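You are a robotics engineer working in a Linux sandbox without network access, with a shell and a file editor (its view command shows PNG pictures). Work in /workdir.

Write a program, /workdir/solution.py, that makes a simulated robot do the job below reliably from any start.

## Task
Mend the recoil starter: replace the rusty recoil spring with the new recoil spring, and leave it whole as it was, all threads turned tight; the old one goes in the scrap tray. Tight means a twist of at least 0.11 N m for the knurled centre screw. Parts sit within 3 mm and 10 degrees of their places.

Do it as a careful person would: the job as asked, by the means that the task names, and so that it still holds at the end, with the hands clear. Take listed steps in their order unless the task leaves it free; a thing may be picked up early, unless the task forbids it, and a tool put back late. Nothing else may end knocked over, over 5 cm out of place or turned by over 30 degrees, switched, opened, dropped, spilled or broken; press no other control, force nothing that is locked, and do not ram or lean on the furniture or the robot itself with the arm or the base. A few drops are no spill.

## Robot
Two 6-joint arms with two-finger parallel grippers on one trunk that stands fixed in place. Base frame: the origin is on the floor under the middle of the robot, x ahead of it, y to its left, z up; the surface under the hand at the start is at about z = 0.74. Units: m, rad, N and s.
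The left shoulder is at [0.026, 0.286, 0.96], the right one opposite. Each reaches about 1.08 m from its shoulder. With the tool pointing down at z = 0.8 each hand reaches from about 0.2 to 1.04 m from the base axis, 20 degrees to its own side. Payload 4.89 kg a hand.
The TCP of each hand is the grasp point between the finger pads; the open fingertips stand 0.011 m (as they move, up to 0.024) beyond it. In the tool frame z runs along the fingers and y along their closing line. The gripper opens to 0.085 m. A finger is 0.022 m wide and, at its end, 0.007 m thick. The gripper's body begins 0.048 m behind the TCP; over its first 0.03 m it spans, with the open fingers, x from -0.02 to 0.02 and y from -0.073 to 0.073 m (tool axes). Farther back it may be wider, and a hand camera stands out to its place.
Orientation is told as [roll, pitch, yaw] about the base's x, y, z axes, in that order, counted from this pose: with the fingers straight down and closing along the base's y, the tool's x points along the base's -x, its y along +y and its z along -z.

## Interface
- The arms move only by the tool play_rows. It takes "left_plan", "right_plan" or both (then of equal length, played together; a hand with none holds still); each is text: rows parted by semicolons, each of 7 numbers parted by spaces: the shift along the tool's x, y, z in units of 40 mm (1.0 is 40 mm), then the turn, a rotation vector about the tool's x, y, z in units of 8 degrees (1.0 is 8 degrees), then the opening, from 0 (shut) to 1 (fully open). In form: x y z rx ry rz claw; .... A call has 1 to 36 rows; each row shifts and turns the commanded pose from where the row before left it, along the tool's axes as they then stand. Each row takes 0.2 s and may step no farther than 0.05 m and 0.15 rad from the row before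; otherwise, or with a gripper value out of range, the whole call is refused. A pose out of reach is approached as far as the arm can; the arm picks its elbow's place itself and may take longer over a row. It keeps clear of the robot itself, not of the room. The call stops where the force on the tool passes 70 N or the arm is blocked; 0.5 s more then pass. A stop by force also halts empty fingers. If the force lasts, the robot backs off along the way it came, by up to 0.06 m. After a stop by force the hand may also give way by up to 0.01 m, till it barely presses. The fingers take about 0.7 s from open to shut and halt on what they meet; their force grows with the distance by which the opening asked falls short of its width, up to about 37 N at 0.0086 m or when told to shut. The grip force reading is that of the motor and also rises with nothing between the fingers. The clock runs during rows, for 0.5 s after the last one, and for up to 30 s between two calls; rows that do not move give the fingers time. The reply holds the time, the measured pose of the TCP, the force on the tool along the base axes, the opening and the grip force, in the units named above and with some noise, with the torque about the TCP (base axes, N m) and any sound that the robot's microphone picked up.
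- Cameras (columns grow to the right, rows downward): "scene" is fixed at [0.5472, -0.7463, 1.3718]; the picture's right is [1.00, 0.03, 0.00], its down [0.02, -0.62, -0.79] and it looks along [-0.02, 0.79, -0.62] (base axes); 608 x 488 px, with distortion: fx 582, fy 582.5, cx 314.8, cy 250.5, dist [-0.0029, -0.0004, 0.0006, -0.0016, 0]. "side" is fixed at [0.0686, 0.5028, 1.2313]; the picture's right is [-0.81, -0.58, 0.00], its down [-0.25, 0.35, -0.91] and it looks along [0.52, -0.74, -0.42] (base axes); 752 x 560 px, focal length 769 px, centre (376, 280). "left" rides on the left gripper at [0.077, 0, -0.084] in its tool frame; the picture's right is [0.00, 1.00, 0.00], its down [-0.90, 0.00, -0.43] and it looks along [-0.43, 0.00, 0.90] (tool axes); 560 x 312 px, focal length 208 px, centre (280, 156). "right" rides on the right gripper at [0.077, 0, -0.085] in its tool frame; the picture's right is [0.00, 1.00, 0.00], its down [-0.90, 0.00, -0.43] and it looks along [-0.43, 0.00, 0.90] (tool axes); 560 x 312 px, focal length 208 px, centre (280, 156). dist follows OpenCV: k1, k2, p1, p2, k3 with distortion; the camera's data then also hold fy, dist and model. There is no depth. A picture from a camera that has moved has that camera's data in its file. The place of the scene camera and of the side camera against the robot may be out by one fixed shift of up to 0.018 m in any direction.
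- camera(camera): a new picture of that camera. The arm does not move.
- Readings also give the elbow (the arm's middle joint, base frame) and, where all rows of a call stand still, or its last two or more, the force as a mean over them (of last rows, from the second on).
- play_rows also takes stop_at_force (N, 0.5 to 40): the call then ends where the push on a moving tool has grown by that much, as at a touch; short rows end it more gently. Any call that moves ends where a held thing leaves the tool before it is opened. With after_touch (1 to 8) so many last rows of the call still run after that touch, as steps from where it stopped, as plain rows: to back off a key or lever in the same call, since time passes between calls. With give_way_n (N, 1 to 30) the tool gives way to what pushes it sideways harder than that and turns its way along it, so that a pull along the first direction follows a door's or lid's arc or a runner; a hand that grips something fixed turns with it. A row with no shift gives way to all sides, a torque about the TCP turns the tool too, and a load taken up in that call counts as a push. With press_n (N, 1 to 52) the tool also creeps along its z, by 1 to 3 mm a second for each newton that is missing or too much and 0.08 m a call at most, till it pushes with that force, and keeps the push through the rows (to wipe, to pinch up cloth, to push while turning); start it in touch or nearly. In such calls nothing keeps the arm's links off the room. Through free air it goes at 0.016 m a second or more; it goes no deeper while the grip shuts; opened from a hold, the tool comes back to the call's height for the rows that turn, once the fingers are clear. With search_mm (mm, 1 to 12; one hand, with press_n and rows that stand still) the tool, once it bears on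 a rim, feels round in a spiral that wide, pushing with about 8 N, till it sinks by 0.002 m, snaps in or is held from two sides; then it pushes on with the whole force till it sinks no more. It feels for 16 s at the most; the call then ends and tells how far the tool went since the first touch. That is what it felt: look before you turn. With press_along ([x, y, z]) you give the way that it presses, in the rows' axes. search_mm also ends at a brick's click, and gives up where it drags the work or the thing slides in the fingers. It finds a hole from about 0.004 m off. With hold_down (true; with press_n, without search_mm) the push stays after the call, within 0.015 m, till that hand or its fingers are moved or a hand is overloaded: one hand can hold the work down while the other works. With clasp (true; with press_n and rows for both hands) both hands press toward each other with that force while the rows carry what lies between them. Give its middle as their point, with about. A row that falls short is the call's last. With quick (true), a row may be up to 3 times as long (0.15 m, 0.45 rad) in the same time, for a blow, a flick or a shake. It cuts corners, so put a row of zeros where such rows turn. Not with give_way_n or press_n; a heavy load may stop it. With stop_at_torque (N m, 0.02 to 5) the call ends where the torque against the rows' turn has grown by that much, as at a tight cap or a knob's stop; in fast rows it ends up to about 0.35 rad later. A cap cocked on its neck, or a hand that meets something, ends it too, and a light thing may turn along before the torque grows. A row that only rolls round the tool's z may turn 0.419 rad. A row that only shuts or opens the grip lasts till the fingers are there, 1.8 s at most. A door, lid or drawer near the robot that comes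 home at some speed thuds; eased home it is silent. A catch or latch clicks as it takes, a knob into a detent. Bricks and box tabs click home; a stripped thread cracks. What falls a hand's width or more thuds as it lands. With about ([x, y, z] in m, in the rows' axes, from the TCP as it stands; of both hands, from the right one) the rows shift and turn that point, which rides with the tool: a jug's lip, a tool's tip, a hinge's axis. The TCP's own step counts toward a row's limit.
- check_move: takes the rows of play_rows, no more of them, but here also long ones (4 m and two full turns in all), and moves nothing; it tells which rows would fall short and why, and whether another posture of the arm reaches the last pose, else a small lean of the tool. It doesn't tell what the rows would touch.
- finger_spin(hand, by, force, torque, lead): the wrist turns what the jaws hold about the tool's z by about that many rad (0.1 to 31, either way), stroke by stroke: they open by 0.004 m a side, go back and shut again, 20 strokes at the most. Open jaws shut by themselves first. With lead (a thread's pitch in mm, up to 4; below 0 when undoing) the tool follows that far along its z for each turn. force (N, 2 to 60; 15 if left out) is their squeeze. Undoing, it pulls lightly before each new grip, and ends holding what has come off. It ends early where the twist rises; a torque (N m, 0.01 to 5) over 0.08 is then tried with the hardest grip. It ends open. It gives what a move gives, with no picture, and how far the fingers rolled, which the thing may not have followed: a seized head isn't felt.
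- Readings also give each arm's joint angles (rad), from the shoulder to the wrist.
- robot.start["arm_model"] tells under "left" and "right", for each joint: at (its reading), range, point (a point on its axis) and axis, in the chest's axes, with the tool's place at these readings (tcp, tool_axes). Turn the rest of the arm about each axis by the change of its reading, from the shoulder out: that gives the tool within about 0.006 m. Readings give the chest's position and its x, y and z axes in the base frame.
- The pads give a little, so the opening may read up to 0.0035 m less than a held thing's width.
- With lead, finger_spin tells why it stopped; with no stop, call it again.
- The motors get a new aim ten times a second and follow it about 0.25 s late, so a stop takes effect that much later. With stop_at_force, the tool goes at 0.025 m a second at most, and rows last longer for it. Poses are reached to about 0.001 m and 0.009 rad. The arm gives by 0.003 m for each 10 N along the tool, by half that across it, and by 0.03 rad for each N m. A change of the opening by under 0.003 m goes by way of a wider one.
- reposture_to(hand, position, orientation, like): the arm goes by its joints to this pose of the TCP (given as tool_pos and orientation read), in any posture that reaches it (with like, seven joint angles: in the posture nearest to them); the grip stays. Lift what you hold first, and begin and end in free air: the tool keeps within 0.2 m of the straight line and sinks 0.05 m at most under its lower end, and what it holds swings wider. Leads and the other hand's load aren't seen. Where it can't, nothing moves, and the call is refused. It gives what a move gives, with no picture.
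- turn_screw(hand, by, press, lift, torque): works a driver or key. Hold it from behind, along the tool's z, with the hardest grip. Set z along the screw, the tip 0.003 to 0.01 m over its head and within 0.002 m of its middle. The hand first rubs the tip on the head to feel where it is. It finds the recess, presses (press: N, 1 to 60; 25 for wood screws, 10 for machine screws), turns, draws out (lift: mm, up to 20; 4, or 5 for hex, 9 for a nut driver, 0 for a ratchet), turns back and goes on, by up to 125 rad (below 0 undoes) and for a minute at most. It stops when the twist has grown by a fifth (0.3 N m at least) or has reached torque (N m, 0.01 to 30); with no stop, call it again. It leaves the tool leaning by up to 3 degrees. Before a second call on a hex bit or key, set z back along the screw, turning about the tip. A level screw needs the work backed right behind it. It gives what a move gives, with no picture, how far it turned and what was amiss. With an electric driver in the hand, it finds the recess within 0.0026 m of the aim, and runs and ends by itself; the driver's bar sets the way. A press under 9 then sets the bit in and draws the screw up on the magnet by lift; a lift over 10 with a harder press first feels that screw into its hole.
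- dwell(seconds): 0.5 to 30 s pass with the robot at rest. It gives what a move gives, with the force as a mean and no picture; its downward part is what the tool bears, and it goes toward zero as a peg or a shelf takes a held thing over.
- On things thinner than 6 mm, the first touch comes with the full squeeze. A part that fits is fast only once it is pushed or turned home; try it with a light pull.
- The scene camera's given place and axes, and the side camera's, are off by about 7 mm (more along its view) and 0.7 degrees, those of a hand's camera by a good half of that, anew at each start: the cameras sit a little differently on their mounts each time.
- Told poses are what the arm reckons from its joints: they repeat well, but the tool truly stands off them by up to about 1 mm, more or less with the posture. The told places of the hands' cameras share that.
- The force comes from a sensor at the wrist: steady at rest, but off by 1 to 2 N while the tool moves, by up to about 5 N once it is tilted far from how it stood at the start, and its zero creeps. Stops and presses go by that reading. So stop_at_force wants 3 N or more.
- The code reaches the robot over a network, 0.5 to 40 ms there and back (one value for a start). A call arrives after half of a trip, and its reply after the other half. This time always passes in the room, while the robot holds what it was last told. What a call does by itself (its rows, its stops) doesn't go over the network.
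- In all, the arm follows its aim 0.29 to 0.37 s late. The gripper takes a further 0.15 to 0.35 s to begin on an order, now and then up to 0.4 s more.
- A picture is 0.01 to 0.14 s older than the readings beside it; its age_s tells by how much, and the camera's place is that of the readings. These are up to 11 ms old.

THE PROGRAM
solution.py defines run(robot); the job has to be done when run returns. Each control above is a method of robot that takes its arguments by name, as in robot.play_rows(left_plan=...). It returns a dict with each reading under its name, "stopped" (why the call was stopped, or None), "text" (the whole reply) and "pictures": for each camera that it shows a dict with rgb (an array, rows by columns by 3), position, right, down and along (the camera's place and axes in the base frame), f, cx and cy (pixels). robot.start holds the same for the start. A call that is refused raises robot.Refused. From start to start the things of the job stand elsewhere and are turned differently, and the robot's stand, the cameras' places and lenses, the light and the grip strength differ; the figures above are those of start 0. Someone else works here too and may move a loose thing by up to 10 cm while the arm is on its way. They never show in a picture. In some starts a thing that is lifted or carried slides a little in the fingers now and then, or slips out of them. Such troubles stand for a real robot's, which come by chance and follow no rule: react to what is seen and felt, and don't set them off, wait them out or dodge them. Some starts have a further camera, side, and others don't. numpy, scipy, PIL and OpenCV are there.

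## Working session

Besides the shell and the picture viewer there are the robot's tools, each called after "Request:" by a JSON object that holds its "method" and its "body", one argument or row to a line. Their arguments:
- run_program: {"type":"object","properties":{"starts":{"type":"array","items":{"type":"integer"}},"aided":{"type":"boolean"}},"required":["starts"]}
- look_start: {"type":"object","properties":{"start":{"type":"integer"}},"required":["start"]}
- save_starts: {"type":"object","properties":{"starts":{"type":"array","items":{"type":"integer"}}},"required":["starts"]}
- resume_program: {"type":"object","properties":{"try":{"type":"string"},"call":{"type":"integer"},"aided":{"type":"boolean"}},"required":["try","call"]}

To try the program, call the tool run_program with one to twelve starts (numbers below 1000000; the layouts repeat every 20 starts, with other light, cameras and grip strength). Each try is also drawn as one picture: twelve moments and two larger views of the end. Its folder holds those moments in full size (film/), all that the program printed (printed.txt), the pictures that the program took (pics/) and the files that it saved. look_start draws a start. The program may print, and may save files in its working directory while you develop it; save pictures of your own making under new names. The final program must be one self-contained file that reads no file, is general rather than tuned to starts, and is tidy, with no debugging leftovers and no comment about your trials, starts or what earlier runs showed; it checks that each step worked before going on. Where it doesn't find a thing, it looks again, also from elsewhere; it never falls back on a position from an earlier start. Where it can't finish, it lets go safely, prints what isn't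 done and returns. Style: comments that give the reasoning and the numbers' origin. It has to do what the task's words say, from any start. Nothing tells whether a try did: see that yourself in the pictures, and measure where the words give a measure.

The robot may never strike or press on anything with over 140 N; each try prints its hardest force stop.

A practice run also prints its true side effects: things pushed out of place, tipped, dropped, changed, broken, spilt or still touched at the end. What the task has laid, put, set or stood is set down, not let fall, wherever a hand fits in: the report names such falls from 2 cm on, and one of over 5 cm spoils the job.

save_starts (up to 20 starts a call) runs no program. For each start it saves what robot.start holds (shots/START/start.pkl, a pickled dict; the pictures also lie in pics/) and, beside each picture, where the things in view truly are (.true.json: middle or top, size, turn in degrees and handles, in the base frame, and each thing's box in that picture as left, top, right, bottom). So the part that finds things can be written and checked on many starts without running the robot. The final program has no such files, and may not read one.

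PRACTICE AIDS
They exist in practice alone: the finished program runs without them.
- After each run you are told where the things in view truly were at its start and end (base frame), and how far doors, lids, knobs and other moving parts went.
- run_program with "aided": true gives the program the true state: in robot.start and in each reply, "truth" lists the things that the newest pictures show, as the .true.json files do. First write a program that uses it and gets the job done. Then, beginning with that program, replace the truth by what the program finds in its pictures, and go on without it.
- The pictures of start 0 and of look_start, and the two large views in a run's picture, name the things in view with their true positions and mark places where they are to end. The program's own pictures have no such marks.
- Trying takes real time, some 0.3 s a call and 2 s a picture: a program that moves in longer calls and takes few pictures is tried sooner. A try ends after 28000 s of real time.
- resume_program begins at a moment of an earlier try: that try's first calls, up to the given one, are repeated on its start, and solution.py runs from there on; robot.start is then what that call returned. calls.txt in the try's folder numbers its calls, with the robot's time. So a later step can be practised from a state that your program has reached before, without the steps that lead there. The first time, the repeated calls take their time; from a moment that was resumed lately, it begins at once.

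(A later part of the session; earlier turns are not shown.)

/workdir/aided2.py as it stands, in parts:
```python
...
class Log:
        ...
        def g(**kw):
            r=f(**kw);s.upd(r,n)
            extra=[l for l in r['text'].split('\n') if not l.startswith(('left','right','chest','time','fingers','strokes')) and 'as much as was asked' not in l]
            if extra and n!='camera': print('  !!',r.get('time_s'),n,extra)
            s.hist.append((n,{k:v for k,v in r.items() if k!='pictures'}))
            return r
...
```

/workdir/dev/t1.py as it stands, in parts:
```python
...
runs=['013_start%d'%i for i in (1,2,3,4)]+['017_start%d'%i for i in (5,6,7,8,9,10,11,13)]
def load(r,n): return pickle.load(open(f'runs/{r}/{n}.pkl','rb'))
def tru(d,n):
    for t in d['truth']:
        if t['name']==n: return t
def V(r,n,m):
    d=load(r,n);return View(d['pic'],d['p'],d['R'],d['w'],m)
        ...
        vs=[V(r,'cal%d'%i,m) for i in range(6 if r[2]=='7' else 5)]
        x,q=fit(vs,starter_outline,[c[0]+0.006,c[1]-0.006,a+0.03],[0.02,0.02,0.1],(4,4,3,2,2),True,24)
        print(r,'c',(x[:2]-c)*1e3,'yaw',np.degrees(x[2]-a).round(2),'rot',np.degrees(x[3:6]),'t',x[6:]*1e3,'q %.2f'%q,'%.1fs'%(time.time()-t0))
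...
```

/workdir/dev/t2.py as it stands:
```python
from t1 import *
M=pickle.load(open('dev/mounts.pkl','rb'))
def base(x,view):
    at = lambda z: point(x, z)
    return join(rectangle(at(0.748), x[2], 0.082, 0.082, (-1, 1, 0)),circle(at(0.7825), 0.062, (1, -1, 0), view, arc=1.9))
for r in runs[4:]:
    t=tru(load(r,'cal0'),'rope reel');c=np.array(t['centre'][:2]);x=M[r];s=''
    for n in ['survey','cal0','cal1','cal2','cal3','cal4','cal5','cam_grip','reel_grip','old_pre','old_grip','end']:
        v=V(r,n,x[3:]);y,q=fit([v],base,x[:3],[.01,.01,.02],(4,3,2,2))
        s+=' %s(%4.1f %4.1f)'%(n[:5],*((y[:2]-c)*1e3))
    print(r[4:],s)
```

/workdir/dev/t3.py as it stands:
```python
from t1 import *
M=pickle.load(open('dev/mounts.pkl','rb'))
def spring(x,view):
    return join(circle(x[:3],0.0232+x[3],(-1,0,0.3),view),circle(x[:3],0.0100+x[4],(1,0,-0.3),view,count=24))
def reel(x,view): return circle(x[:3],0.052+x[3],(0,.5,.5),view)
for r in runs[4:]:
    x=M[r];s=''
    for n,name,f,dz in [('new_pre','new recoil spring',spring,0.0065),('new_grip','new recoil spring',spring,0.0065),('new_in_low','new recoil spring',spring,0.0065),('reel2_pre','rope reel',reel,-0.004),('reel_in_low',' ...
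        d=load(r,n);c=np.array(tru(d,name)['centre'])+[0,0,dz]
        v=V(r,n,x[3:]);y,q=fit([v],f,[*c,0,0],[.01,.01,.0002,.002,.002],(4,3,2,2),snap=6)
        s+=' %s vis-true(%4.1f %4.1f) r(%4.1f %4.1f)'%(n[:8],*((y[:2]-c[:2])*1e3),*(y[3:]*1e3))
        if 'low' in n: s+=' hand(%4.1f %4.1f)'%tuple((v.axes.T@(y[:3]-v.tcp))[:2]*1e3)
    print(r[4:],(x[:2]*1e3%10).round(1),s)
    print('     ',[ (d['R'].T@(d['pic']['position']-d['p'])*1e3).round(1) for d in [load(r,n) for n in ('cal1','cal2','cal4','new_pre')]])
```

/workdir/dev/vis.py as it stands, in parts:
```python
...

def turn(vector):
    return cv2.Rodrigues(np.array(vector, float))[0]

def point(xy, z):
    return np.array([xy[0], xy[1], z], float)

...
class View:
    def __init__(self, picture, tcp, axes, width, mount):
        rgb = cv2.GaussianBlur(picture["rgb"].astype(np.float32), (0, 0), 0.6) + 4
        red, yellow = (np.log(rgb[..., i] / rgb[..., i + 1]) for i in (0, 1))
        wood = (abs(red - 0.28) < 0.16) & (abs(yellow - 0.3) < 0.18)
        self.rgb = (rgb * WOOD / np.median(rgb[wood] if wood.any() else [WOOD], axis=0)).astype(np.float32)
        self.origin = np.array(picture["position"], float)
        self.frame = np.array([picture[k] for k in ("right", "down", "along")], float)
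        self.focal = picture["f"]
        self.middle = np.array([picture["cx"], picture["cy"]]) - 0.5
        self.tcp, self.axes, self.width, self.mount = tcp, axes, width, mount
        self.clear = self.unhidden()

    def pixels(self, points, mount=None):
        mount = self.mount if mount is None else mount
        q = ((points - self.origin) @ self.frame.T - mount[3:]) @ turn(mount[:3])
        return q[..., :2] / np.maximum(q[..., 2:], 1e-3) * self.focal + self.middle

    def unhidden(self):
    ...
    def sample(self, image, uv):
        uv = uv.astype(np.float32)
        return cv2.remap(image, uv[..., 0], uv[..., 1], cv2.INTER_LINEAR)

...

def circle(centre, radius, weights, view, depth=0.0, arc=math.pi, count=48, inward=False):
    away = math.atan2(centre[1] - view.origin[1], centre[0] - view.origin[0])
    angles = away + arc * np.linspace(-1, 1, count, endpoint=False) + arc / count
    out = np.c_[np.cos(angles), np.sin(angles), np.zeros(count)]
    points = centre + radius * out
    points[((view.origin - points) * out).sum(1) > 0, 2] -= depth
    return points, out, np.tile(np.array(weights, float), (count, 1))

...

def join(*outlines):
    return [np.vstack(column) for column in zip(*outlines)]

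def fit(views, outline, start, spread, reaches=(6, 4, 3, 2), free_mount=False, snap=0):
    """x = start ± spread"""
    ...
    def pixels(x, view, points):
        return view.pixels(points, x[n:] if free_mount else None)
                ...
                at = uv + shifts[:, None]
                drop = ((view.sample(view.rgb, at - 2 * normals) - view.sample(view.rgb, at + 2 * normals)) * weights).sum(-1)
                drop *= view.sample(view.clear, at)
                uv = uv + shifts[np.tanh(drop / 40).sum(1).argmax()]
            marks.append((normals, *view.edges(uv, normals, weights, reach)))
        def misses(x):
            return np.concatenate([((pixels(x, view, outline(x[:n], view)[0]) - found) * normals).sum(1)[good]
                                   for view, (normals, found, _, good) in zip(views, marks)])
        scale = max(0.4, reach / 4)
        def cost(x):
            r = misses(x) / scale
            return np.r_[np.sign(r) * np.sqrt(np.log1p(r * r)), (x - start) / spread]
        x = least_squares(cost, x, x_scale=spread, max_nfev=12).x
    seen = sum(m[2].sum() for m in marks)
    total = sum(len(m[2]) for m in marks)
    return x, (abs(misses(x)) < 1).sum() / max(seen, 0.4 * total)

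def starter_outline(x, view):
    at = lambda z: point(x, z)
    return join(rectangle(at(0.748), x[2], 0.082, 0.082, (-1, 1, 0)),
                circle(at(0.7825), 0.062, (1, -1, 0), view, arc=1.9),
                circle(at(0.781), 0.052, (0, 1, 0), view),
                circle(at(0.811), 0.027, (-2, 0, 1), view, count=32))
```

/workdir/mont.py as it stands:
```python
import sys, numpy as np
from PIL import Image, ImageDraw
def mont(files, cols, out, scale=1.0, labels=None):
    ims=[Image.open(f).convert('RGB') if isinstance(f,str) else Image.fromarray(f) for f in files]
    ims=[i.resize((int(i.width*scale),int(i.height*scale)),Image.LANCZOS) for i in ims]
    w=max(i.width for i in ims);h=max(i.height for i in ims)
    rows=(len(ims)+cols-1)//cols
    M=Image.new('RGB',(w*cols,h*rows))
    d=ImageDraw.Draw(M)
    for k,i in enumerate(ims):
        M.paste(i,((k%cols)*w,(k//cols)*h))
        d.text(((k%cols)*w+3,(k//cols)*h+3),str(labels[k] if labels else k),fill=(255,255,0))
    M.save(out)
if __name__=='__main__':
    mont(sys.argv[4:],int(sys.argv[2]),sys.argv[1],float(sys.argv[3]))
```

```bash
cd /workdir && python3 - <<'E'
s=open('dev/vis.py').read()
s=s.replace('''        self.origin = np.array(picture["position"], float)
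        self.frame = np.array([picture[k] for k in ("right", "down", "along")], float)
''','''        self.origin = tcp + axes @ CAMERA_PLACE
        self.frame = CAMERA_AXES @ axes.T
''').replace('def turn(','''CAMERA_PLACE = np.array([0.077, 0.0, -0.0845])
CAMERA_TILT = 0.446
CAMERA_AXES = np.array([[0, 1, 0], [-math.cos(CAMERA_TILT), 0, -math.sin(CAMERA_TILT)], [-math.sin(CAMERA_TILT), 0, math.cos(CAMERA_TILT)]])

def turn(''',1)
open('dev/vis.py','w').write(s)
E
python3 dev/t1.py; python3 dev/t2.py; python3 dev/t3.py | grep start
```

```text
013_start1 c [ 0.08 -0.44] yaw 0.54 rot [ 0.02 -0.06 -0.01] t [-1.06 -0.42 -4.42] q 0.94 0.9s
013_start2 c [-0.26  0.45] yaw 0.26 rot [-0.35 -0.03 -0.38] t [-1.08  3.2   9.2 ] q 0.94 0.7s
013_start3 c [-0.28  0.03] yaw -0.01 rot [-0.25  0.03 -0.22] t [-1.08 -4.18  7.04] q 0.94 0.7s
013_start4 c [-0.59 -0.64] yaw -0.09 rot [-0.1  -0.27 -0.12] t [4.73 0.23 2.92] q 0.87 0.5s
017_start5 c [-0.22 -1.06] yaw -0.13 rot [ 0.21  0.07 -0.22] t [-1.34  4.29 -3.41] q 0.76 0.6s
017_start6 c [ 0.21 -0.04] yaw -0.15 rot [ 0.18 -0.2   0.39] t [-2.5   0.5  -3.59] q 0.84 0.7s
017_start7 c [0.35 0.17] yaw 0.03 rot [ 0.09 -0.05 -0.11] t [-0.93 -1.54  1.13] q 0.89 0.6s
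017_start8 c [ 0.32 -0.78] yaw 0.36 rot [ 0.27  0.17 -0.82] t [-1.29 -0.35 -8.57] q 0.82 0.6s
017_start9 c [-0.12 -0.16] yaw 0.03 rot [ 0.18 -0.03  0.08] t [-1.8  -0.74 -1.13] q 0.90 0.5s
017_start10 c [-0.34 -0.36] yaw -0.11 rot [-0.21 -0.02 -0.1 ] t [3.57 3.76 1.4 ] q 0.88 0.8s
017_start11 c [-0.05 -0.74] yaw -0.03 rot [-0.08 -0.    0.19] t [-3.54 -2.12 -5.  ] q 0.86 0.8s
017_start13 c [-0.18 -0.76] yaw 0.08 rot [ 0.31 -0.13 -0.02] t [-3.06 -2.37 -7.25] q 0.84 0.6s
start5  surve(-0.5 -1.6) cal0( 0.0 -0.9) cal1( 1.2 -0.4) cal2(-0.1 -0.7) cal3(-0.3 -1.0) cal4(-0.2  0.5) cal5(-0.2 -1.8) cam_g(-0.5 -0.8) reel_(-0.4  0.5) old_p(-0.2 -0.8) old_g(-0.3 -0.5) end(-0.5 -0.5)
start6  surve(-0.3 -0.8) cal0( 0.2  0.1) cal1(-0.6 -0.0) cal2( 0.0 -0.0) cal3( 0.3 -0.3) cal4(-0.0 -0.3) cal5( 0.1 -1.4) cam_g(-0.0 -0.2) reel_(-0.2 -0.7) old_p( 0.1  0.3) old_g( 0.4 -0.3) end( 0.0  0.3)
start7  surve( 0.7 -0.3) cal0( 0.2  0.3) cal1(-0.0  0.2) cal2( 0.1  0.1) cal3( 0.6 -0.0) cal4( 0.2 -0.0) cal5( 0.1 -1.6) cam_g( 0.2 -0.3) reel_( 0.1 -0.0) old_p( 0.3  0.2) old_g( 0.2  0.1) end( 0.2  0.2)
start8  surve(-1.6  0.0) cal0( 0.0 -0.6) cal1( 0.9  0.2) cal2( 0.8 -0.6) cal3( 0.8 -0.8) cal4( 0.1 -0.1) cal5( 0.0 -2.2) cam_g( 1.1 -0.1) reel_( 0.2 -0.9) old_p( 1.3 -0.5) old_g( 1.2 -0.5) end( 0.8 -0.6)
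start9  surve( 2.2 -1.6) cal0( 0.9 -0.9) cal1(-0.2  0.2) cal2(-0.2 -0.2) cal3( 0.3 -0.3) cal4(-0.4 -0.2) cal5(-0.2 -2.8) cam_g(-0.0 -0.3) reel_( 0.3  0.1) old_p(-0.2  0.2) old_g(-0.6 -0.4) end( 0.0 -0.2)
start10  surve(-0.6 -0.8) cal0(-0.2 -0.1) cal1(-0.1 -0.1) cal2(-0.7 -0.1) cal3( 0.2 -0.3) cal4(-0.5 -0.1) cal5(-0.5 -1.7) cam_g(-0.3 -0.1) reel_(-0.4 -0.1) old_p(-0.4 -0.2) old_g(-0.2 -0.3) end(-0.6 -0.3)
start11  surve(-1.0 -0.5) cal0(-0.1 -0.6) cal1( 0.7 -0.3) cal2(-0.0 -0.3) cal3( 0.0 -0.6) cal4(-0.3  0.1) cal5(-0.1 -1.3) cam_g(-0.0 -0.4) reel_(-0.0  0.0) old_p( 0.2 -0.3) old_g( 0.2 -0.6) end(-0.0 -0.5)
start13  surve(-3.9 -0.4) cal0(-0.1 -1.3) cal1(-0.2 -0.3) cal2(-0.1 -0.7) cal3( 0.4 -0.8) cal4(-0.6 -0.6) cal5( 0.7 -2.0) cam_g( 0.0 -0.1) reel_(-0.3 -1.1) old_p( 0.1 -0.2) old_g( 0.4 -0.1) end( 0.0 -0.6)
start5 [9.8 8.9]  new_pre vis-true(-0.3 -0.7) r( 0.4 -0.6) new_grip vis-true(-0.1 -0.6) r( 0.4 -0.7) new_in_l vis-true( 0.7 -0.1) r( 0.6 -0.6) hand(-0.2 -0.5) reel2_pr vis-true( 0.1  0.5) r( 0.2  0.0) reel_in_ vis-true(-0.2  0.2) r( 0.4  0.0) hand(-0.1 -0.6)
start6 [ 0.2 10. ]  new_pre vis-true(-0.2  0.1) r(-0.1 -0.2) new_grip vis-true(-0.2  0.2) r( 0.0 -0.4) new_in_l vis-true( 1.0 -0.5) r( 0.2 -0.4) hand(-0.3  0.2) reel2_pr vis-true( 0.4 -0.6) r( 0.3  0.0) reel_in_ vis-true( 0.3 -0.8) r( 0.4  0.0) hand(-0.9  0.2)
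start7 [0.4 0.2]  new_pre vis-true( 0.3  0.7) r( 0.3 -0.6) new_grip vis-true( 0.6  0.1) r( 0.3 -0.7) new_in_l vis-true( 0.8 -0.1) r( 0.5 -0.6) hand(-0.6  0.2) reel2_pr vis-true( 0.2 -0.6) r( 0.2  0.0) reel_in_ vis-true( 0.3 -0.8) r( 0.2  0.0) hand(-1.4  0.2)
start8 [0.3 9.2]  new_pre vis-true( 1.4 -0.2) r( 0.2 -0.6) new_grip vis-true( 1.0 -0.7) r( 0.1 -0.7) new_in_l vis-true( 1.4 -0.6) r( 0.3 -0.6) hand(-1.7 -0.3) reel2_pr vis-true( 0.4  0.1) r(-0.2  0.0) reel_in_ vis-true(-0.1 -1.0) r( 0.1  0.0) hand(-1.2 -0.3)
start9 [9.9 9.8]  new_pre vis-true(-0.8 -0.0) r( 0.4 -0.7) new_grip vis-true(-1.2  0.2) r( 0.4 -0.7) new_in_l vis-true(-0.4 -0.1) r( 0.7 -0.6) hand( 0.1  0.1) reel2_pr vis-true( 0.3  0.2) r( 0.1  0.0) reel_in_ vis-true( 0.3  0.1) r( 0.3  0.0) hand(-0.1  0.0)
start10 [9.7 9.6]  new_pre vis-true(-0.2 -0.2) r( 0.2 -0.5) new_grip vis-true(-0.2  0.2) r( 0.2 -0.5) new_in_l vis-true(-0.1 -1.1) r( 0.3 -0.5) hand(-0.1 -0.2) reel2_pr vis-true(-0.5 -0.3) r( 0.2  0.0) reel_in_ vis-true( 0.2 -0.6) r( 0.3  0.0) hand(-0.6 -0.1)
start11 [9.9 9.3]  new_pre vis-true( 0.4 -0.6) r( 0.3 -0.5) new_grip vis-true( 0.2 -0.7) r( 0.2 -0.6) new_in_l vis-true( 0.8 -0.4) r( 0.3 -0.5) hand(-0.9 -0.3) reel2_pr vis-true(-0.4 -0.2) r( 0.1  0.0) reel_in_ vis-true(-0.4 -0.2) r( 0.0  0.0) hand(-0.5 -0.4)
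start13 [0.8 2.2]  new_pre vis-true(-0.1  0.0) r(-0.0 -0.3) new_grip vis-true( 0.0  0.5) r( 0.0 -0.5) new_in_l vis-true( 0.5  0.9) r( 0.2 -0.4) hand(-0.5  0.1) reel2_pr vis-true( 0.1  0.2) r(-0.0  0.0) reel_in_ vis-true( 0.3 -0.4) r( 0.3  0.0) hand(-0.4 -0.1)
```

```bash
cd /workdir && python3 - <<'E'
s=open('dev/vis.py').read()
a=s.index('def circle(');b=s.index('def join(')
s=s[:a]+'''def silhouette(view, points, out, weights, depth):
    points[((view.origin - points) * out).sum(1) > 0, 2] -= depth
    return points, out, np.tile(np.array(weights, float), (len(points), 1))

def circle(view, centre, radius, weights, depth=0.0, arc=math.pi, count=48):
    away = math.atan2(centre[1] - view.origin[1], centre[0] - view.origin[0])
    angles = away + arc * np.linspace(-1, 1, count, endpoint=False) + arc / count
    out = np.c_[np.cos(angles), np.sin(angles), np.zeros(count)]
    return silhouette(view, centre + radius * out, out, weights, depth)

def rectangle(view, centre, yaw, half_x, half_y, weights, depth=0.0, extent=0.9):
    t, one = np.linspace(-extent, extent, 20), np.ones(20)
    points = np.c_[half_x * np.r_[one, -one, t, t], half_y * np.r_[t, t, one, -one], np.zeros(80)]
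    out = np.repeat([[1, 0, 0], [-1, 0, 0], [0, 1, 0], [0, -1, 0]], 20, 0)
    spin = turn([0, 0, yaw]).T
    return silhouette(view, centre + points @ spin, out @ spin, weights, depth)

'''+s[b:s.index('def starter_outline')]+'''def starter_outline(x, view, g=np.zeros(9)):
    at = lambda z: point(x, z)
    return join(rectangle(view, at(0.748+g[0]), x[2], 0.082+g[1], 0.082+g[1], (-1, 1, 0), 0.008+g[8]),
                circle(view, at(0.7825+g[2]), 0.062+g[3], (1, -1, 0), arc=1.5),
                circle(view, at(0.781+g[4]), 0.052+g[5], (0, 1, 0)),
                circle(view, at(0.811+g[6]), 0.027+g[7], (-2, 0, 1), 0.002, count=32))
'''
open('dev/vis.py','w').write(s)
E
sed -i 's/(4,4,3,2,2)/(8,5,3,2,2)/' dev/t1.py
cat > dev/t5.py <<'E'
from t1 import *
G=[]
for r in runs[4:]:
    m=np.zeros(6);t=tru(load(r,'cal0'),'rope reel');c=np.array(t['centre'][:2]);a=math.radians(t['yaw']+90)
    vs=[V(r,n,m) for n in ['cal%d'%i for i in range(6)]+['cam_pre','screw_stand_after']]
    x,q=fit(vs,starter_outline,[*c,a],[0.02,0.02,0.1],(8,5,3,2,2),True,24);m[:]=x[3:]
    for v in vs: v.clear=v.unhidden()
    x,q=fit(vs,lambda x,v:starter_outline(x,v,x[3:]),[*x[:3]]+[0]*9,[0.02,0.02,0.1]+[0.003]*9,(3,2,2),True)
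    print(r,'c',(x[:2]-c)*1e3,x[3:12]*1e3,'rot',np.degrees(x[12:15]),'t',x[15:]*1e3,'q %.2f'%q);G.append(x[3:12])
print(np.mean(G,0)*1e3)
E
python3 dev/t5.py
```

```text
017_start5 c [0.43 0.03] [ 0.39  0.07  0.44  0.02  0.7   0.3   1.47 -0.13 -2.42] rot [ 0.22  0.24 -0.23] t [-1.32  4.98 -3.7 ] q 0.90
017_start6 c [-0.19 -0.24] [-1.31  0.09 -1.63  0.5  -0.58  0.7  -0.21 -0.34 -4.87] rot [ 0.2  -0.18  0.27] t [-2.77  0.06 -3.27] q 0.88
017_start7 c [0.07 0.04] [-1.04  0.12 -1.04  0.07 -0.78  0.38 -0.14 -0.16 -2.54] rot [ 0.13 -0.03 -0.16] t [-1.12 -1.9   1.56] q 0.89
017_start8 c [ 0.27 -0.03] [ 0.   -0.   -0.01  0.    0.01  0.1  -0.    0.   -0.  ] rot [-0.46  0.02 -0.67] t [-0.29 -3.66 -9.52] q 0.84
017_start9 c [-0.1  -0.09] [ 0.   -0.01 -0.   -0.   -0.    0.01  0.    0.   -0.  ] rot [ 0.1  -0.05  0.02] t [-1.65 -1.08 -1.24] q 0.89
017_start10 c [-0.32 -0.05] [-1.68  0.11 -1.57  0.17 -1.    0.51 -0.41 -0.23 -3.82] rot [-0.24  0.05 -0.14] t [3.47 3.21 2.13] q 0.90
017_start11 c [ 0.18 -0.01] [-0.31 -0.   -0.23  0.04  0.16  0.39  0.71 -0.23 -4.24] rot [-0.08  0.05  0.19] t [-3.31 -1.95 -5.1 ] q 0.88
017_start13 c [-0.14 -0.43] [-0.   -0.02 -0.01 -0.01  0.    0.04 -0.   -0.02 -0.  ] rot [-0.05 -0.07  0.15] t [-3.15 -3.84 -7.39] q 0.84
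[-0.49  0.05 -0.51  0.1  -0.18  0.3   0.18 -0.14 -2.24]
```

```bash
cd /workdir && python3 - <<'E'
s=open('dev/vis.py').read()
s=s.replace("    points[((view.origin - points) * out).sum(1) > 0, 2] -= depth\n","    points[:, 2] -= depth * np.clip(((view.origin - points) * out).sum(1) / 0.002, 0, 1)\n")
a=s.index('        scale = max(0.4');b=s.index('    seen = sum(')
s=s[:a]+'''        left = misses(x)
        slope = np.array([misses(x + 0.01 * step) - left for step in np.diag(spread)]).T / 0.01
        change, scale = np.zeros(len(x)), np.full(len(left), reach / 2)
        for _ in range(8):
            trust = 1 / (scale ** 2 + (left + slope @ change) ** 2)
            change = np.linalg.solve((slope.T * trust) @ slope + np.eye(len(x)), (start - x) / spread - (slope.T * trust) @ left)
            scale = max(0.4, reach / 5)
        x = x + change * spread
'''+s[b:]
s=s.replace("np.full(len(left), reach / 2)","10.0 * reach")
open('dev/vis.py','w').write(s)
E
python3 dev/t5.py;python3 dev/t1.py
```

```text
017_start5 c [0.44 0.06] [ 0.42  0.07  0.47  0.01  0.72  0.3   1.47 -0.13 -2.37] rot [ 0.22  0.24 -0.23] t [-1.3   4.98 -3.73] q 0.90
017_start6 c [-0.41 -0.26] [-1.61  0.12 -1.84  0.47 -0.81  0.68 -0.42 -0.36 -4.95] rot [ 0.23 -0.16  0.24] t [-2.84 -0.06 -3.14] q 0.88
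017_start7 c [ 0.02 -0.02] [-1.21  0.14 -1.12  0.08 -0.81  0.37 -0.16 -0.19 -2.79] rot [ 0.13 -0.02 -0.15] t [-1.19 -1.94  1.59] q 0.89
017_start8 c [ 0.04 -0.05] [-0.74  0.09 -0.99  0.3  -0.32  0.42  0.21 -0.13 -3.74] rot [-0.05  0.14 -0.57] t [-0.8  -2.35 -9.17] q 0.88
017_start9 c [-0.06 -0.04] [-0.63 -0.12 -0.61 -0.21 -0.56  0.11  0.28 -0.13 -1.46] rot [0.59 0.21 0.07] t [-2.62  0.57 -0.52] q 0.90
017_start10 c [-0.32 -0.17] [-1.69  0.1  -1.61  0.18 -0.99  0.5  -0.43 -0.24 -3.82] rot [-0.24  0.05 -0.14] t [3.39 3.21 2.18] q 0.90
017_start11 c [ 0.17 -0.06] [-0.34 -0.01 -0.31  0.09  0.16  0.39  0.69 -0.23 -4.29] rot [-0.08  0.05  0.19] t [-3.35 -1.98 -5.07] q 0.88
017_start13 c [-0.08 -0.4 ] [-1.19  0.   -1.03  0.08 -0.66  0.59 -0.17 -0.41 -3.88] rot [ 0.05 -0.03  0.17] t [-3.31 -3.66 -6.89] q 0.88
[-0.87  0.05 -0.88  0.13 -0.41  0.42  0.18 -0.23 -3.41]
013_start1 c [ 0.08 -0.05] yaw 0.12 rot [-0.2  -0.14  0.32] t [-0.57 -1.29 -5.52] q 0.95 0.2s
013_start2 c [-0.26  0.4 ] yaw 0.28 rot [-0.42 -0.02 -0.41] t [-1.13  2.87  9.07] q 0.93 0.2s
013_start3 c [-0.25  0.16] yaw -0.05 rot [-0.33  0.03 -0.16] t [-1.03 -4.53  6.85] q 0.93 0.2s
013_start4 c [-0.33 -0.06] yaw 0.03 rot [-0.13 -0.14 -0.21] t [4.63 0.26 2.9 ] q 0.95 0.2s
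017_start5 c [0.44 0.03] yaw -0.14 rot [ 0.23  0.2  -0.2 ] t [-1.13  4.77 -3.01] q 0.91 0.3s
017_start6 c [-0.4 -0.3] yaw -0.07 rot [ 0.16 -0.22  0.27] t [-2.63  0.05 -3.93] q 0.84 0.3s
017_start7 c [0.19 0.09] yaw 0.04 rot [ 0.02 -0.04 -0.14] t [-1.05 -1.98  1.06] q 0.91 0.3s
017_start8 c [ 0.53 -0.03] yaw 0.15 rot [-0.09  0.15 -0.59] t [-0.85 -2.01 -9.31] q 0.90 0.3s
017_start9 c [-0.14 -0.07] yaw -0.05 rot [0.53 0.17 0.11] t [-2.5   0.49 -1.2 ] q 0.91 0.3s
017_start10 c [-0.25 -0.06] yaw -0.15 rot [-0.31 -0.05 -0.05] t [3.83 3.38 1.22] q 0.88 0.3s
017_start11 c [ 0.18 -0.17] yaw 0.05 rot [-0.1   0.04  0.12] t [-3.3  -2.04 -5.05] q 0.89 0.3s
017_start13 c [-0.36 -0.4 ] yaw 0.04 rot [0.05 0.01 0.09] t [-3.29 -3.49 -7.62] q 0.87 0.2s
```

```bash
cd /workdir && sed -i 's/at(0.748+g\[0\])/at(0.7475+g[0])/; s/0.008+g\[8\]/0.005+g[8]/; s/at(0.7825+g\[2\])/at(0.782+g[2])/; s/0.052+g\[5\]/0.0523+g[5]/' dev/vis.py && python3 dev/t1.py >/dev/null && cat > dev/t6.py <<'E'
from t1 import *
import glob,os,collections
M=pickle.load(open('dev/mounts.pkl','rb'))
S=collections.defaultdict(list)
rng=np.random.default_rng(0)
def add(k,v,c,r0,r1):
    a=rng.uniform(0,6.28,150);r=rng.uniform(r0,r1,150);X=c+np.c_[r*np.cos(a),r*np.sin(a),0*a]
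    uv=v.pixels(X)[None];ok=v.sample(v.clear,uv)[0]>0
    if ok.mean()>0.9:
        p=np.log(v.sample(v.rgb,uv)[0][ok]);S[k].append(np.c_[p[:,0]-p[:,1],p[:,1]-p[:,2],p[:,1]-math.log(135)])
for r in runs[1:]:
    x=M[r];B=lambda u,w,z:point(x[:2]+(turn([0,0,x[2]])@[u,w,0])[:2],z)
    for f in glob.glob(f'runs/{r}/*.pkl'):
        n=os.path.basename(f)[:-4]
        if n=='hist': continue
        d=load(r,n);v=V(r,n,x[3:])
        def C(name):
            t=tru(d,name);return None if t is None or 'centre' not in t else np.array(t['centre'])
        if n in('survey','cal0','cal1','cal2','cal3','cal4'):
            add('green',v,B(0,0,.748),.074,.08);add('red',v,B(0,0,.782),.058,.061);add('stand',v,B(-.01,-.165,.746),.017,.022);add('wood',v,B(0,0.2,.74),0,.08)
        c=C('scrap tray')
        if c is not None and n[:3] in('sur','cal','scr') and '2' not in n[4:]: add('tray',v,point(c,.768),0,.055)
        c=C('new recoil spring')
        if c is not None and c[2]<.75: add('blue',v,c+[0,0,.0065],.012,.021)
        c=C('rusty recoil spring')
        if c is not None and (c[2]<.755 or 'old' in n) : add('rust',v,c+[0,0,.0065],.020,.025);add('rust_in',v,c+[0,0,.0065],.012,.017)
        c=C('cam plate')
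        if c is not None and (c[2]<.755) : add('cam',v,c+[0,0,-.004],.0,.025)
        c=C('rope reel')
        if c is not None and (c[2]<.765) :
            add('cream',v,c+[0,0,-.004],.040,.05)
            if 'reel' in n:
                for t in d['truth']:
                    if 'pawl' in t['name']: add('pawl',v,np.array(t['centre'])+[0,0,.002],0,.003)
        c=C('knurled centre screw')
        if c is not None and 'grip' not in n and 'low' not in n: add('brass',v,c+[0,0,.01],0,.009)
        if n=='old_pre': add('floor',v,B(0,0,.754),.032,.04)
for k,L in S.items():
    A=np.vstack(L);m=np.array([np.median(l,0) for l in L])
    print('%8s'%k,len(L),' | '.join('%s [%5.2f %5.2f]'%(np.percentile(A[:,i],[2,10,50,90,98]),m[:,i].min(),m[:,i].max()) for i in range(3)))
E
python3 dev/t6.py
```

```text
    blue 85 [-0.51 -0.43 -0.31 -0.16 -0.07] [-0.44 -0.11] | [-0.57 -0.48 -0.39 -0.16 -0.05] [-0.48 -0.03] | [-1.55 -1.19 -0.53  0.2   0.42] [-1.22  0.46]
   brass 215 [0.   0.19 0.3  0.38 0.41] [-0.30  0.42] | [0.23 0.6  0.74 0.94 1.01] [-0.37  1.03] | [-0.59 -0.38 -0.15  0.39  0.62] [-1.24  0.65]
    rust 65 [0.12 0.42 0.47 0.53 0.6 ] [ 0.44  0.50] | [0.04 0.25 0.32 0.38 0.44] [ 0.27  0.35] | [-1.12 -0.78 -0.34 -0.12  0.01] [-0.69 -0.11]
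 rust_in 77 [0.12 0.36 0.42 0.51 0.62] [ 0.38  0.57] | [0.02 0.17 0.23 0.31 0.4 ] [ 0.18  0.35] | [-1.67 -1.42 -1.01 -0.62 -0.01] [-1.45 -0.76]
     cam 23 [-0.04 -0.02  0.03  0.25  0.3 ] [ 0.01  0.05] | [-0.06 -0.04  0.02  0.27  0.38] [-0.02  0.05] | [-1.73 -1.43 -0.77 -0.51 -0.29] [-0.83 -0.65]
   green 65 [-0.23 -0.2  -0.13  0.73  1.11] [-0.20  0.23] | [0.04 0.09 0.15 0.21 0.31] [ 0.11  0.17] | [-1.86 -0.97 -0.11  0.15  0.29] [-0.36  0.09]
     red 65 [0.33 0.45 0.63 0.78 0.85] [ 0.39  0.76] | [0.03 0.04 0.07 0.11 0.14] [ 0.04  0.09] | [-0.89 -0.69 -0.37 -0.12  0.01] [-0.51 -0.17]
   stand 54 [0.15 0.15 0.17 0.2  0.24] [ 0.15  0.18] | [0.27 0.28 0.31 0.34 0.37] [ 0.28  0.34] | [-0.08  0.09  0.21  0.33  0.39] [ 0.11  0.39]
    wood 51 [0.21 0.21 0.23 0.24 0.25] [ 0.21  0.24] | [0.22 0.25 0.28 0.31 0.33] [ 0.26  0.30] | [-0.08 -0.01  0.09  0.18  0.23] [-0.03  0.21]
   cream 44 [-0.02 -0.01  0.03  0.06  0.18] [-0.04  0.05] | [-0.01  0.04  0.11  0.17  0.95] [ 0.02  0.16] | [0.13 0.36 0.56 0.67 0.75] [ 0.45  0.72]
    pawl 74 [0.11 0.19 0.21 0.22 0.23] [ 0.08  0.23] | [0.49 0.8  0.97 1.14 1.21] [ 0.70  1.23] | [-0.04  0.03  0.17  0.29  0.35] [-0.04  0.44]
   floor 11 [0.13 0.45 0.75 0.92 1.01] [ 0.66  0.84] | [0.   0.02 0.06 0.14 0.27] [ 0.04  0.08] | [-1.17 -1.01 -0.66 -0.26  0.04] [-0.92 -0.53]
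```

```bash
cd /workdir && cat > dev/t7.py <<'E'
from t1 import *
M=pickle.load(open('dev/mounts.pkl','rb'))
def show(v,o,crop,s=5):
    im=cv2.resize(v.rgb.clip(0,255).astype(np.uint8),None,fx=s,fy=s,interpolation=cv2.INTER_CUBIC)
    U=v.pixels(o[0])
    for u in U: cv2.circle(im,tuple(np.round((u+.5)*s-.5).astype(int)),1,(255,0,255),-1)
    c=(U.mean(0)*s).astype(int);h=crop*s
    im=cv2.copyMakeBorder(im,h,h,h,h,0)
    return cv2.resize(im[c[1]:c[1]+2*h,c[0]:c[0]+2*h],(440,440),interpolation=cv2.INTER_AREA)
def stand(x,v):
    S=turn([0,0,x[2]])
    return join(rectangle(v,point(x,x[3]),x[2],x[4],x[4],(0,1,0)),*[circle(v,point(x,x[3]+x[10])+S@[i*x[5],j*x[5],0],x[6],(-1,0,0),count=10) for i in(-1,1) for j in(-1,1)],
      circle(v,point(x,x[7]),x[8],(-1,0,0),count=12),circle(v,point(x,x[7]),x[9],(0,-1,0),0.016,count=16))
def tray(x,v): return rectangle(v,point(x,x[3]),x[2],x[4],x[5],(-1,0,1),x[6],0.75)
def screw(x,v): return circle(v,point(x,x[2]),x[3],(0.5,0.3,-1.3),x[4])
def cam(x,v): return circle(v,point(x,x[2]),x[3],(-1.6,0,1),x[4])
def new(x,v): return join(circle(v,point(x,x[2]),x[3],(-1,0,0.3)),circle(v,point(x,x[2]),x[4],(1,0,-0.3),count=24))
def old(x,v): return join(circle(v,point(x,x[2]),x[3],(1,0,0)),circle(v,point(x,x[2]),x[4],(-1,0,0),count=24))
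ims=[];A={}
for r in runs[4:]:
    x=M[r];B=lambda u,w:x[:2]+(turn([0,0,x[2]])@[u,w,0])[:2]
    def go(k,f,names,x0,sp,crop):
        vs=[V(r,n,x[3:]) for n in names];y,q=fit(vs,f,x0,sp,(4,3,2,2,2));A.setdefault(k,[]).append(np.r_[(y[:2]-x0[:2]),y[2:],q/1000]*1e3)
        if r==runs[7]: ims.extend([show(v,f(y,v),crop) for v in (vs[0],vs[-1])])
    go('stand',stand,['cal1','cal2','cal3','cal4','cal5'],np.r_[B(-.01,-.165),x[2],.746,.029,.021,.0035,.762,.0035,.01,0],[.002,.002,.02]+[.003]*8,40)
    if r in runs[4:5]+runs[6:-1]:
        go('tray',tray,['survey','cal0','cal5','old_tray_after'],np.r_[B(-.04,-.305),x[2],.768,.075,.06,.028],[.002,.002,.02]+[.003]*3+[.01],130)
    if r!=runs[5]:
        T=lambda n,k:np.array(tru(load(r,n),k)['centre'][:2])
        go('screw',screw,['screw_stand_after','cam_pre','old_pre','screw2_grip','screw2_pre'],np.r_[T('screw2_pre','knurled centre screw'),.776,.012,.014],[.002,.002]+[.003]*3,35)
        go('cam',cam,['cam_table_after','cam2_pre','cam2_grip'],np.r_[T('cam2_pre','cam plate'),.742,.027,.002],[.002,.002,.001,.003,.002],50)
        go('new',new,['cal0','new_pre','new_grip'],np.r_[T('new_pre','new recoil spring'),.753,.0235,.0095],[.002,.002]+[.003]*3,50)
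        go('old',old,['old_pre','old_grip'],np.r_[x[:2],.767,.026,.019],[.002,.002]+[.001,.003,.003],50)
for k,a in A.items(): print(k,np.median(a,0),'\n   sd',np.std(a,0))
mont(ims,4,'m.png',1)
E
python3 dev/t7.py; python3 -c "
import pickle
S=pickle.load(open('shots/0/start.pkl','rb'));print(S['arm_model']['left']);print(S['arm_model']['right']['joints'][0] if 'joints' in S['arm_model']['right'] else '');print(S.keys())
H=pickle.load(open('runs/017_start7/hist.pkl','rb'))
for n,h in H:
    if n=='finger_spin': print({k:v for k,v in h.items() if not k.startswith(('right','chest','truth','text','left_j','left_el'))})
"
```

```text
{'at': [0.24871, 0.0836, 0.0, 1.57062, 1.65422, 1.57149, 0.24819], 'range': [[-2.96706, 2.96706], [-1.65806, 1.95477], [0.0, 0.0], [0.03491, 2.86234], [-1.15192, 4.76475], [-2.96706, 2.96706], [-3.05433, 3.05433]], 'point': [[0.06, 0.42, 0.0], [0.026, 0.2862, 0.0], [0.026, 0.2862, 0.0], [0.0927, 0.4045, 0.4235], [0.4713, 0.3083, 0.3908], [0.44, 0.1852, 0.3908], [0.537, 0.1606, 0.2908]], 'axis': [[0.0, 0.0, -1.0], [0.2462, 0.9692, 0.0], [0.0, 0.0, 0.0], [0.2462, 0.9692, 0.0], [-0.2462, -0.9692, 0.0], [0.9692, -0.2462, -0.0001], [-0.0001, -0.0007, 1.0]], 'slides': [False, False, False, False, False, False, False], 'tcp': [0.537, 0.1607, 0.1488], 'tool_axes': [[-1.0, 0.0005, -0.0001], [0.0005, 1.0, 0.0007], [0.0001, 0.0007, -1.0]]}

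dict_keys(['stopped', 'text', 'time_s', 'left_tool_pos', 'left_orientation', 'left_ft_force', 'left_torque', 'left_grip_width', 'left_finger_force', 'left_joint angles', 'left_elbow', 'right_tool_pos', 'right_orientation', 'right_ft_force', 'right_torque', 'right_grip_width', 'right_finger_force', 'right_joint angles', 'right_elbow', 'chest position', 'chest axes', 'pictures', 'arm_model'])
{'stopped': None, 'time_s': 100.8, 'left_tool_pos': [0.6599, 0.1696, 0.8501], 'left_orientation': [-0.014, 0.007, 2.44], 'left_ft_force': [0.0, 0.2, -0.7], 'left_mean force': [-0.21, 0.14, -0.53], 'left_torque': [-0.04, 0.0, 0.0], 'left_grip_width': 0.0355, 'left_finger_force': 0.0, 'fingers rolled': -16.581, 'strokes': 6}
{'stopped': None, 'time_s': 178.4, 'left_tool_pos': [0.6599, 0.17, 0.8536], 'left_orientation': [0.004, -0.008, 2.522], 'left_ft_force': [0.2, -0.2, 0.0], 'left_mean force': [-0.2, -0.2, -0.11], 'left_torque': [0.03, 0.02, 0.01], 'left_grip_width': 0.036, 'left_finger_force': 0.0, 'fingers rolled': -15.359, 'strokes': 6}
{'stopped': 'it has come off its thread and is still held', 'time_s': 212.0, 'left_tool_pos': [0.6599, 0.1704, 0.8595], 'left_orientation': [0.004, -0.003, 2.526], 'left_ft_force': [-0.8, 0.1, -1.0], 'left_torque': [-0.01, -0.12, 0.01], 'left_grip_width': 0.0232, 'left_finger_force': 44.3, 'fingers rolled': -5.934, 'strokes': 3}
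{'stopped': None, 'time_s': 459.2, 'left_tool_pos': [0.6598, 0.1695, 0.8512], 'left_orientation': [-0.004, 0.007, -2.798], 'left_ft_force': [-0.3, 0.0, -0.3], 'left_mean force': [-0.55, 0.17, -0.6], 'left_torque': [0.0, -0.03, 0.02], 'left_grip_width': 0.0352, 'left_finger_force': 0.0, 'fingers rolled': 18.5, 'strokes': 7}
{'stopped': None, 'time_s': 528.4, 'left_tool_pos': [0.6602, 0.1697, 0.8484], 'left_orientation': [-0.014, 0.005, -2.78], 'left_ft_force': [-0.3, -0.3, -0.1], 'left_mean force': [-0.14, -0.22, -0.17], 'left_torque': [0.05, -0.04, 0.02], 'left_grip_width': 0.0352, 'left_finger_force': 0.0, 'fingers rolled': 18.5, 'strokes': 7}
{'stopped': 'the twist at the wrist rose to the torque asked for', 'time_s': 547.0, 'left_tool_pos': [0.66, 0.1699, 0.8483], 'left_orientation': [-0.001, 0.004, 0.454], 'left_ft_force': [-0.3, 0.1, -0.8], 'left_mean force': [-0.28, 0.2, -0.74], 'left_torque': [0.0, -0.05, 0.02], 'left_grip_width': 0.0355, 'left_finger_force': 0.1, 'fingers rolled': 0.506, 'strokes': 2}Traceback (most recent call last):
  File "/workdir/dev/t7.py", line 25, in <module>
    go('stand',stand,['cal1','cal2','cal3','cal4','cal5'],np.r_[B(-.01,-.165),x[2],.746,.029,.021,.0035,.762,.0035,.01,0],[.002,.002,.02]+[.003]*8,40)
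    ~~^^^^^^^^^^^^^^^^^^^^^^^^^^^^^^^^^^^^^^^^^^^^^^^^^^^^^^^^^^^^^^^^^^^^^^^^^^^^^^^^^^^^^^^^^^^^^^^^^^^^^^^^^^^^^^^^^^^^^^^^^^^^^^^^^^^^^^^^^^^^^^^^
  File "/workdir/dev/t7.py", line 24, in go
    if r==runs[7]: ims.extend([show(v,f(y,v),crop) for v in (vs[0],vs[-1])])
                               ~~~~^^^^^^^^^^^^^^^
  File "/workdir/dev/t7.py", line 9, in show
    return cv2.resize(im[c[1]:c[1]+2*h,c[0]:c[0]+2*h],(440,440),interpolation=cv2.INTER_AREA)
           ~~~~~~~~~~^^^^^^^^^^^^^^^^^^^^^^^^^^^^^^^^^^^^^^^^^^^^^^^^^^^^^^^^^^^^^^^^^^^^^^^^
cv2.error: OpenCV(4.12.0) /io/opencv/modules/imgproc/src/resize.cpp:4208: error: (-215:Assertion failed) !ssize.empty() in function 'resize'
```

View /workdir/m.png

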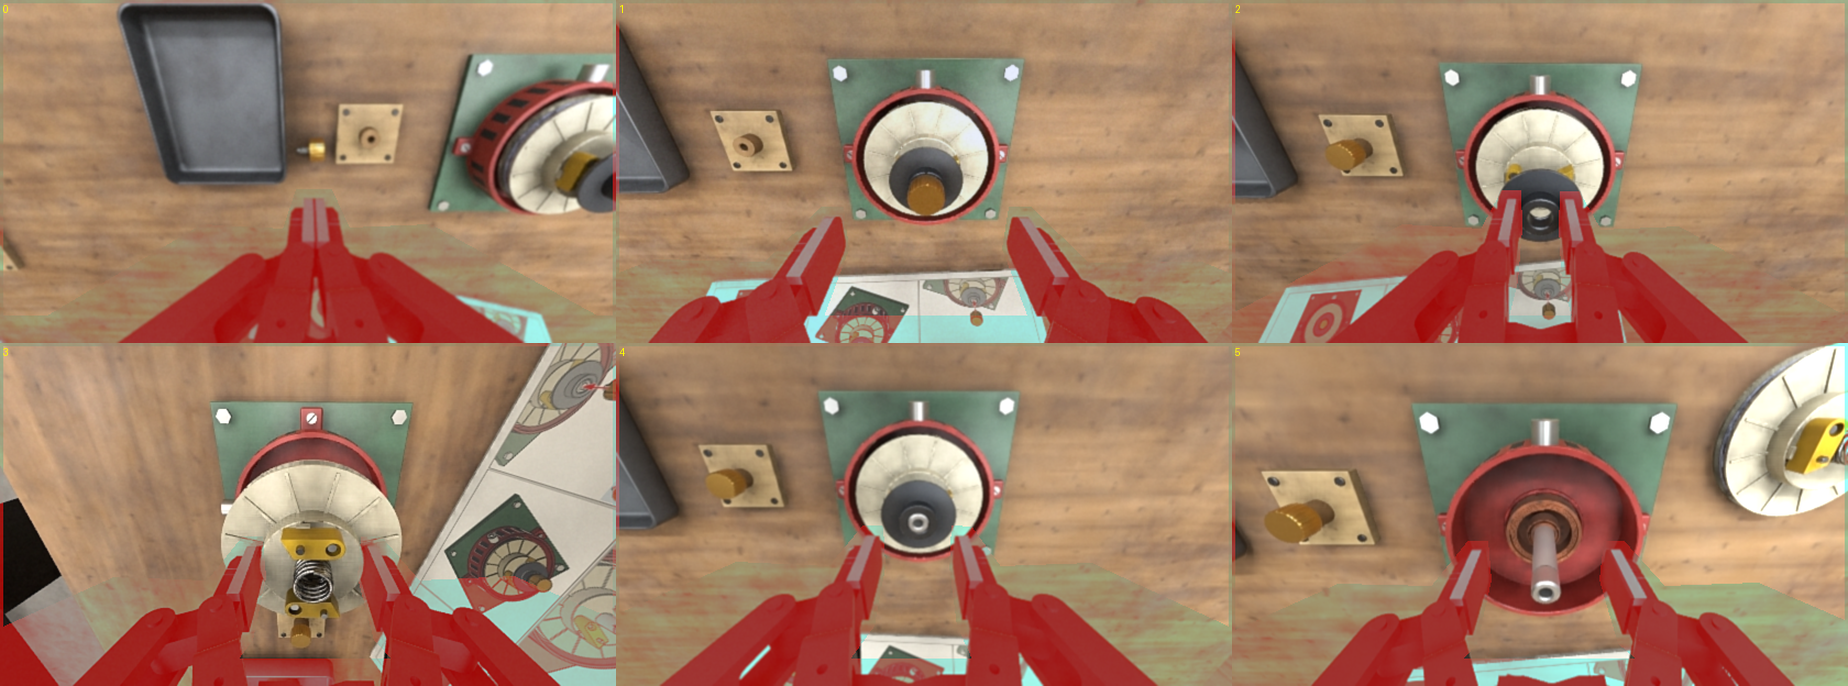

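```bash
cd /workdir && sed -i 's/c=(U.mean(0)\*s).astype(int);h=crop\*s/c=(U.mean(0).clip(0,[559,311])*s).astype(int);h=crop*s/' dev/t7.py && python3 dev/t7.py; python3 -c "
import pickle
S=pickle.load(open('shots/0/start.pkl','rb'));print(S['arm_model']['right'])"
```

```text
stand [ -0.1   -0.08   0.04 748.56  29.93  22.98   3.3  761.93   3.35   9.28   1.49   0.95] 
   sd [  0.11   0.13 259.67   0.25   0.09   0.02   0.18   0.28   0.17   0.18   0.06   0.01]
tray [ -0.19  -0.07  -0.19 767.65  74.76  59.68  22.09   0.92] 
   sd [0.15 0.1  1.32 0.26 0.14 0.1  0.79 0.03]
screw [ -0.08  -0.28 775.71  11.33  13.34   0.92] 
   sd [0.53 0.36 0.32 0.1  0.21 0.02]
cam [ -0.1   -0.25 742.6   26.77   1.6    0.97] 
   sd [0.41 0.32 0.47 0.08 0.31 0.02]
new [ -0.44  -0.12 753.55  23.4    9.42   1.  ] 
   sd [0.62 0.21 0.57 0.15 0.14 0.06]
old [  0.55  -0.05 766.28  26.22  19.15   0.75] 
   sd [0.29 0.11 0.49 0.09 0.16 0.03]
{'at': [0.06266, 0.24592, 0.0, 1.47533, 1.72159, 1.57062, 0.06213], 'range': [[-2.96706, 2.96706], [-1.65806, 1.95477], [0.0, 0.0], [0.03491, 2.86234], [-1.15192, 4.76475], [-2.96706, 2.96706], [-3.05433, 3.05433]], 'point': [[0.06, -0.42, 0.0], [0.0514, -0.2823, 0.0], [0.0514, -0.2823, 0.0], [0.1628, -0.4065, 0.4122], [0.5497, -0.3823, 0.3534], [0.5417, -0.2556, 0.3534], [0.6415, -0.2493, 0.2534]], 'axis': [[0.0, 0.0, 1.0], [-0.0625, 0.998, 0.0], [0.0, 0.0, 0.0], [-0.0625, 0.998, 0.0], [0.0625, -0.998, 0.0], [-0.998, -0.0625, -0.0002], [0.0002, 0.0002, -1.0]], 'slides': [False, False, False, False, False, False, False], 'tcp': [0.6416, -0.2493, 0.1114], 'tool_axes': [[-1.0, -0.0004, -0.0002], [-0.0004, 1.0, 0.0002], [0.0002, 0.0002, -1.0]]}
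```

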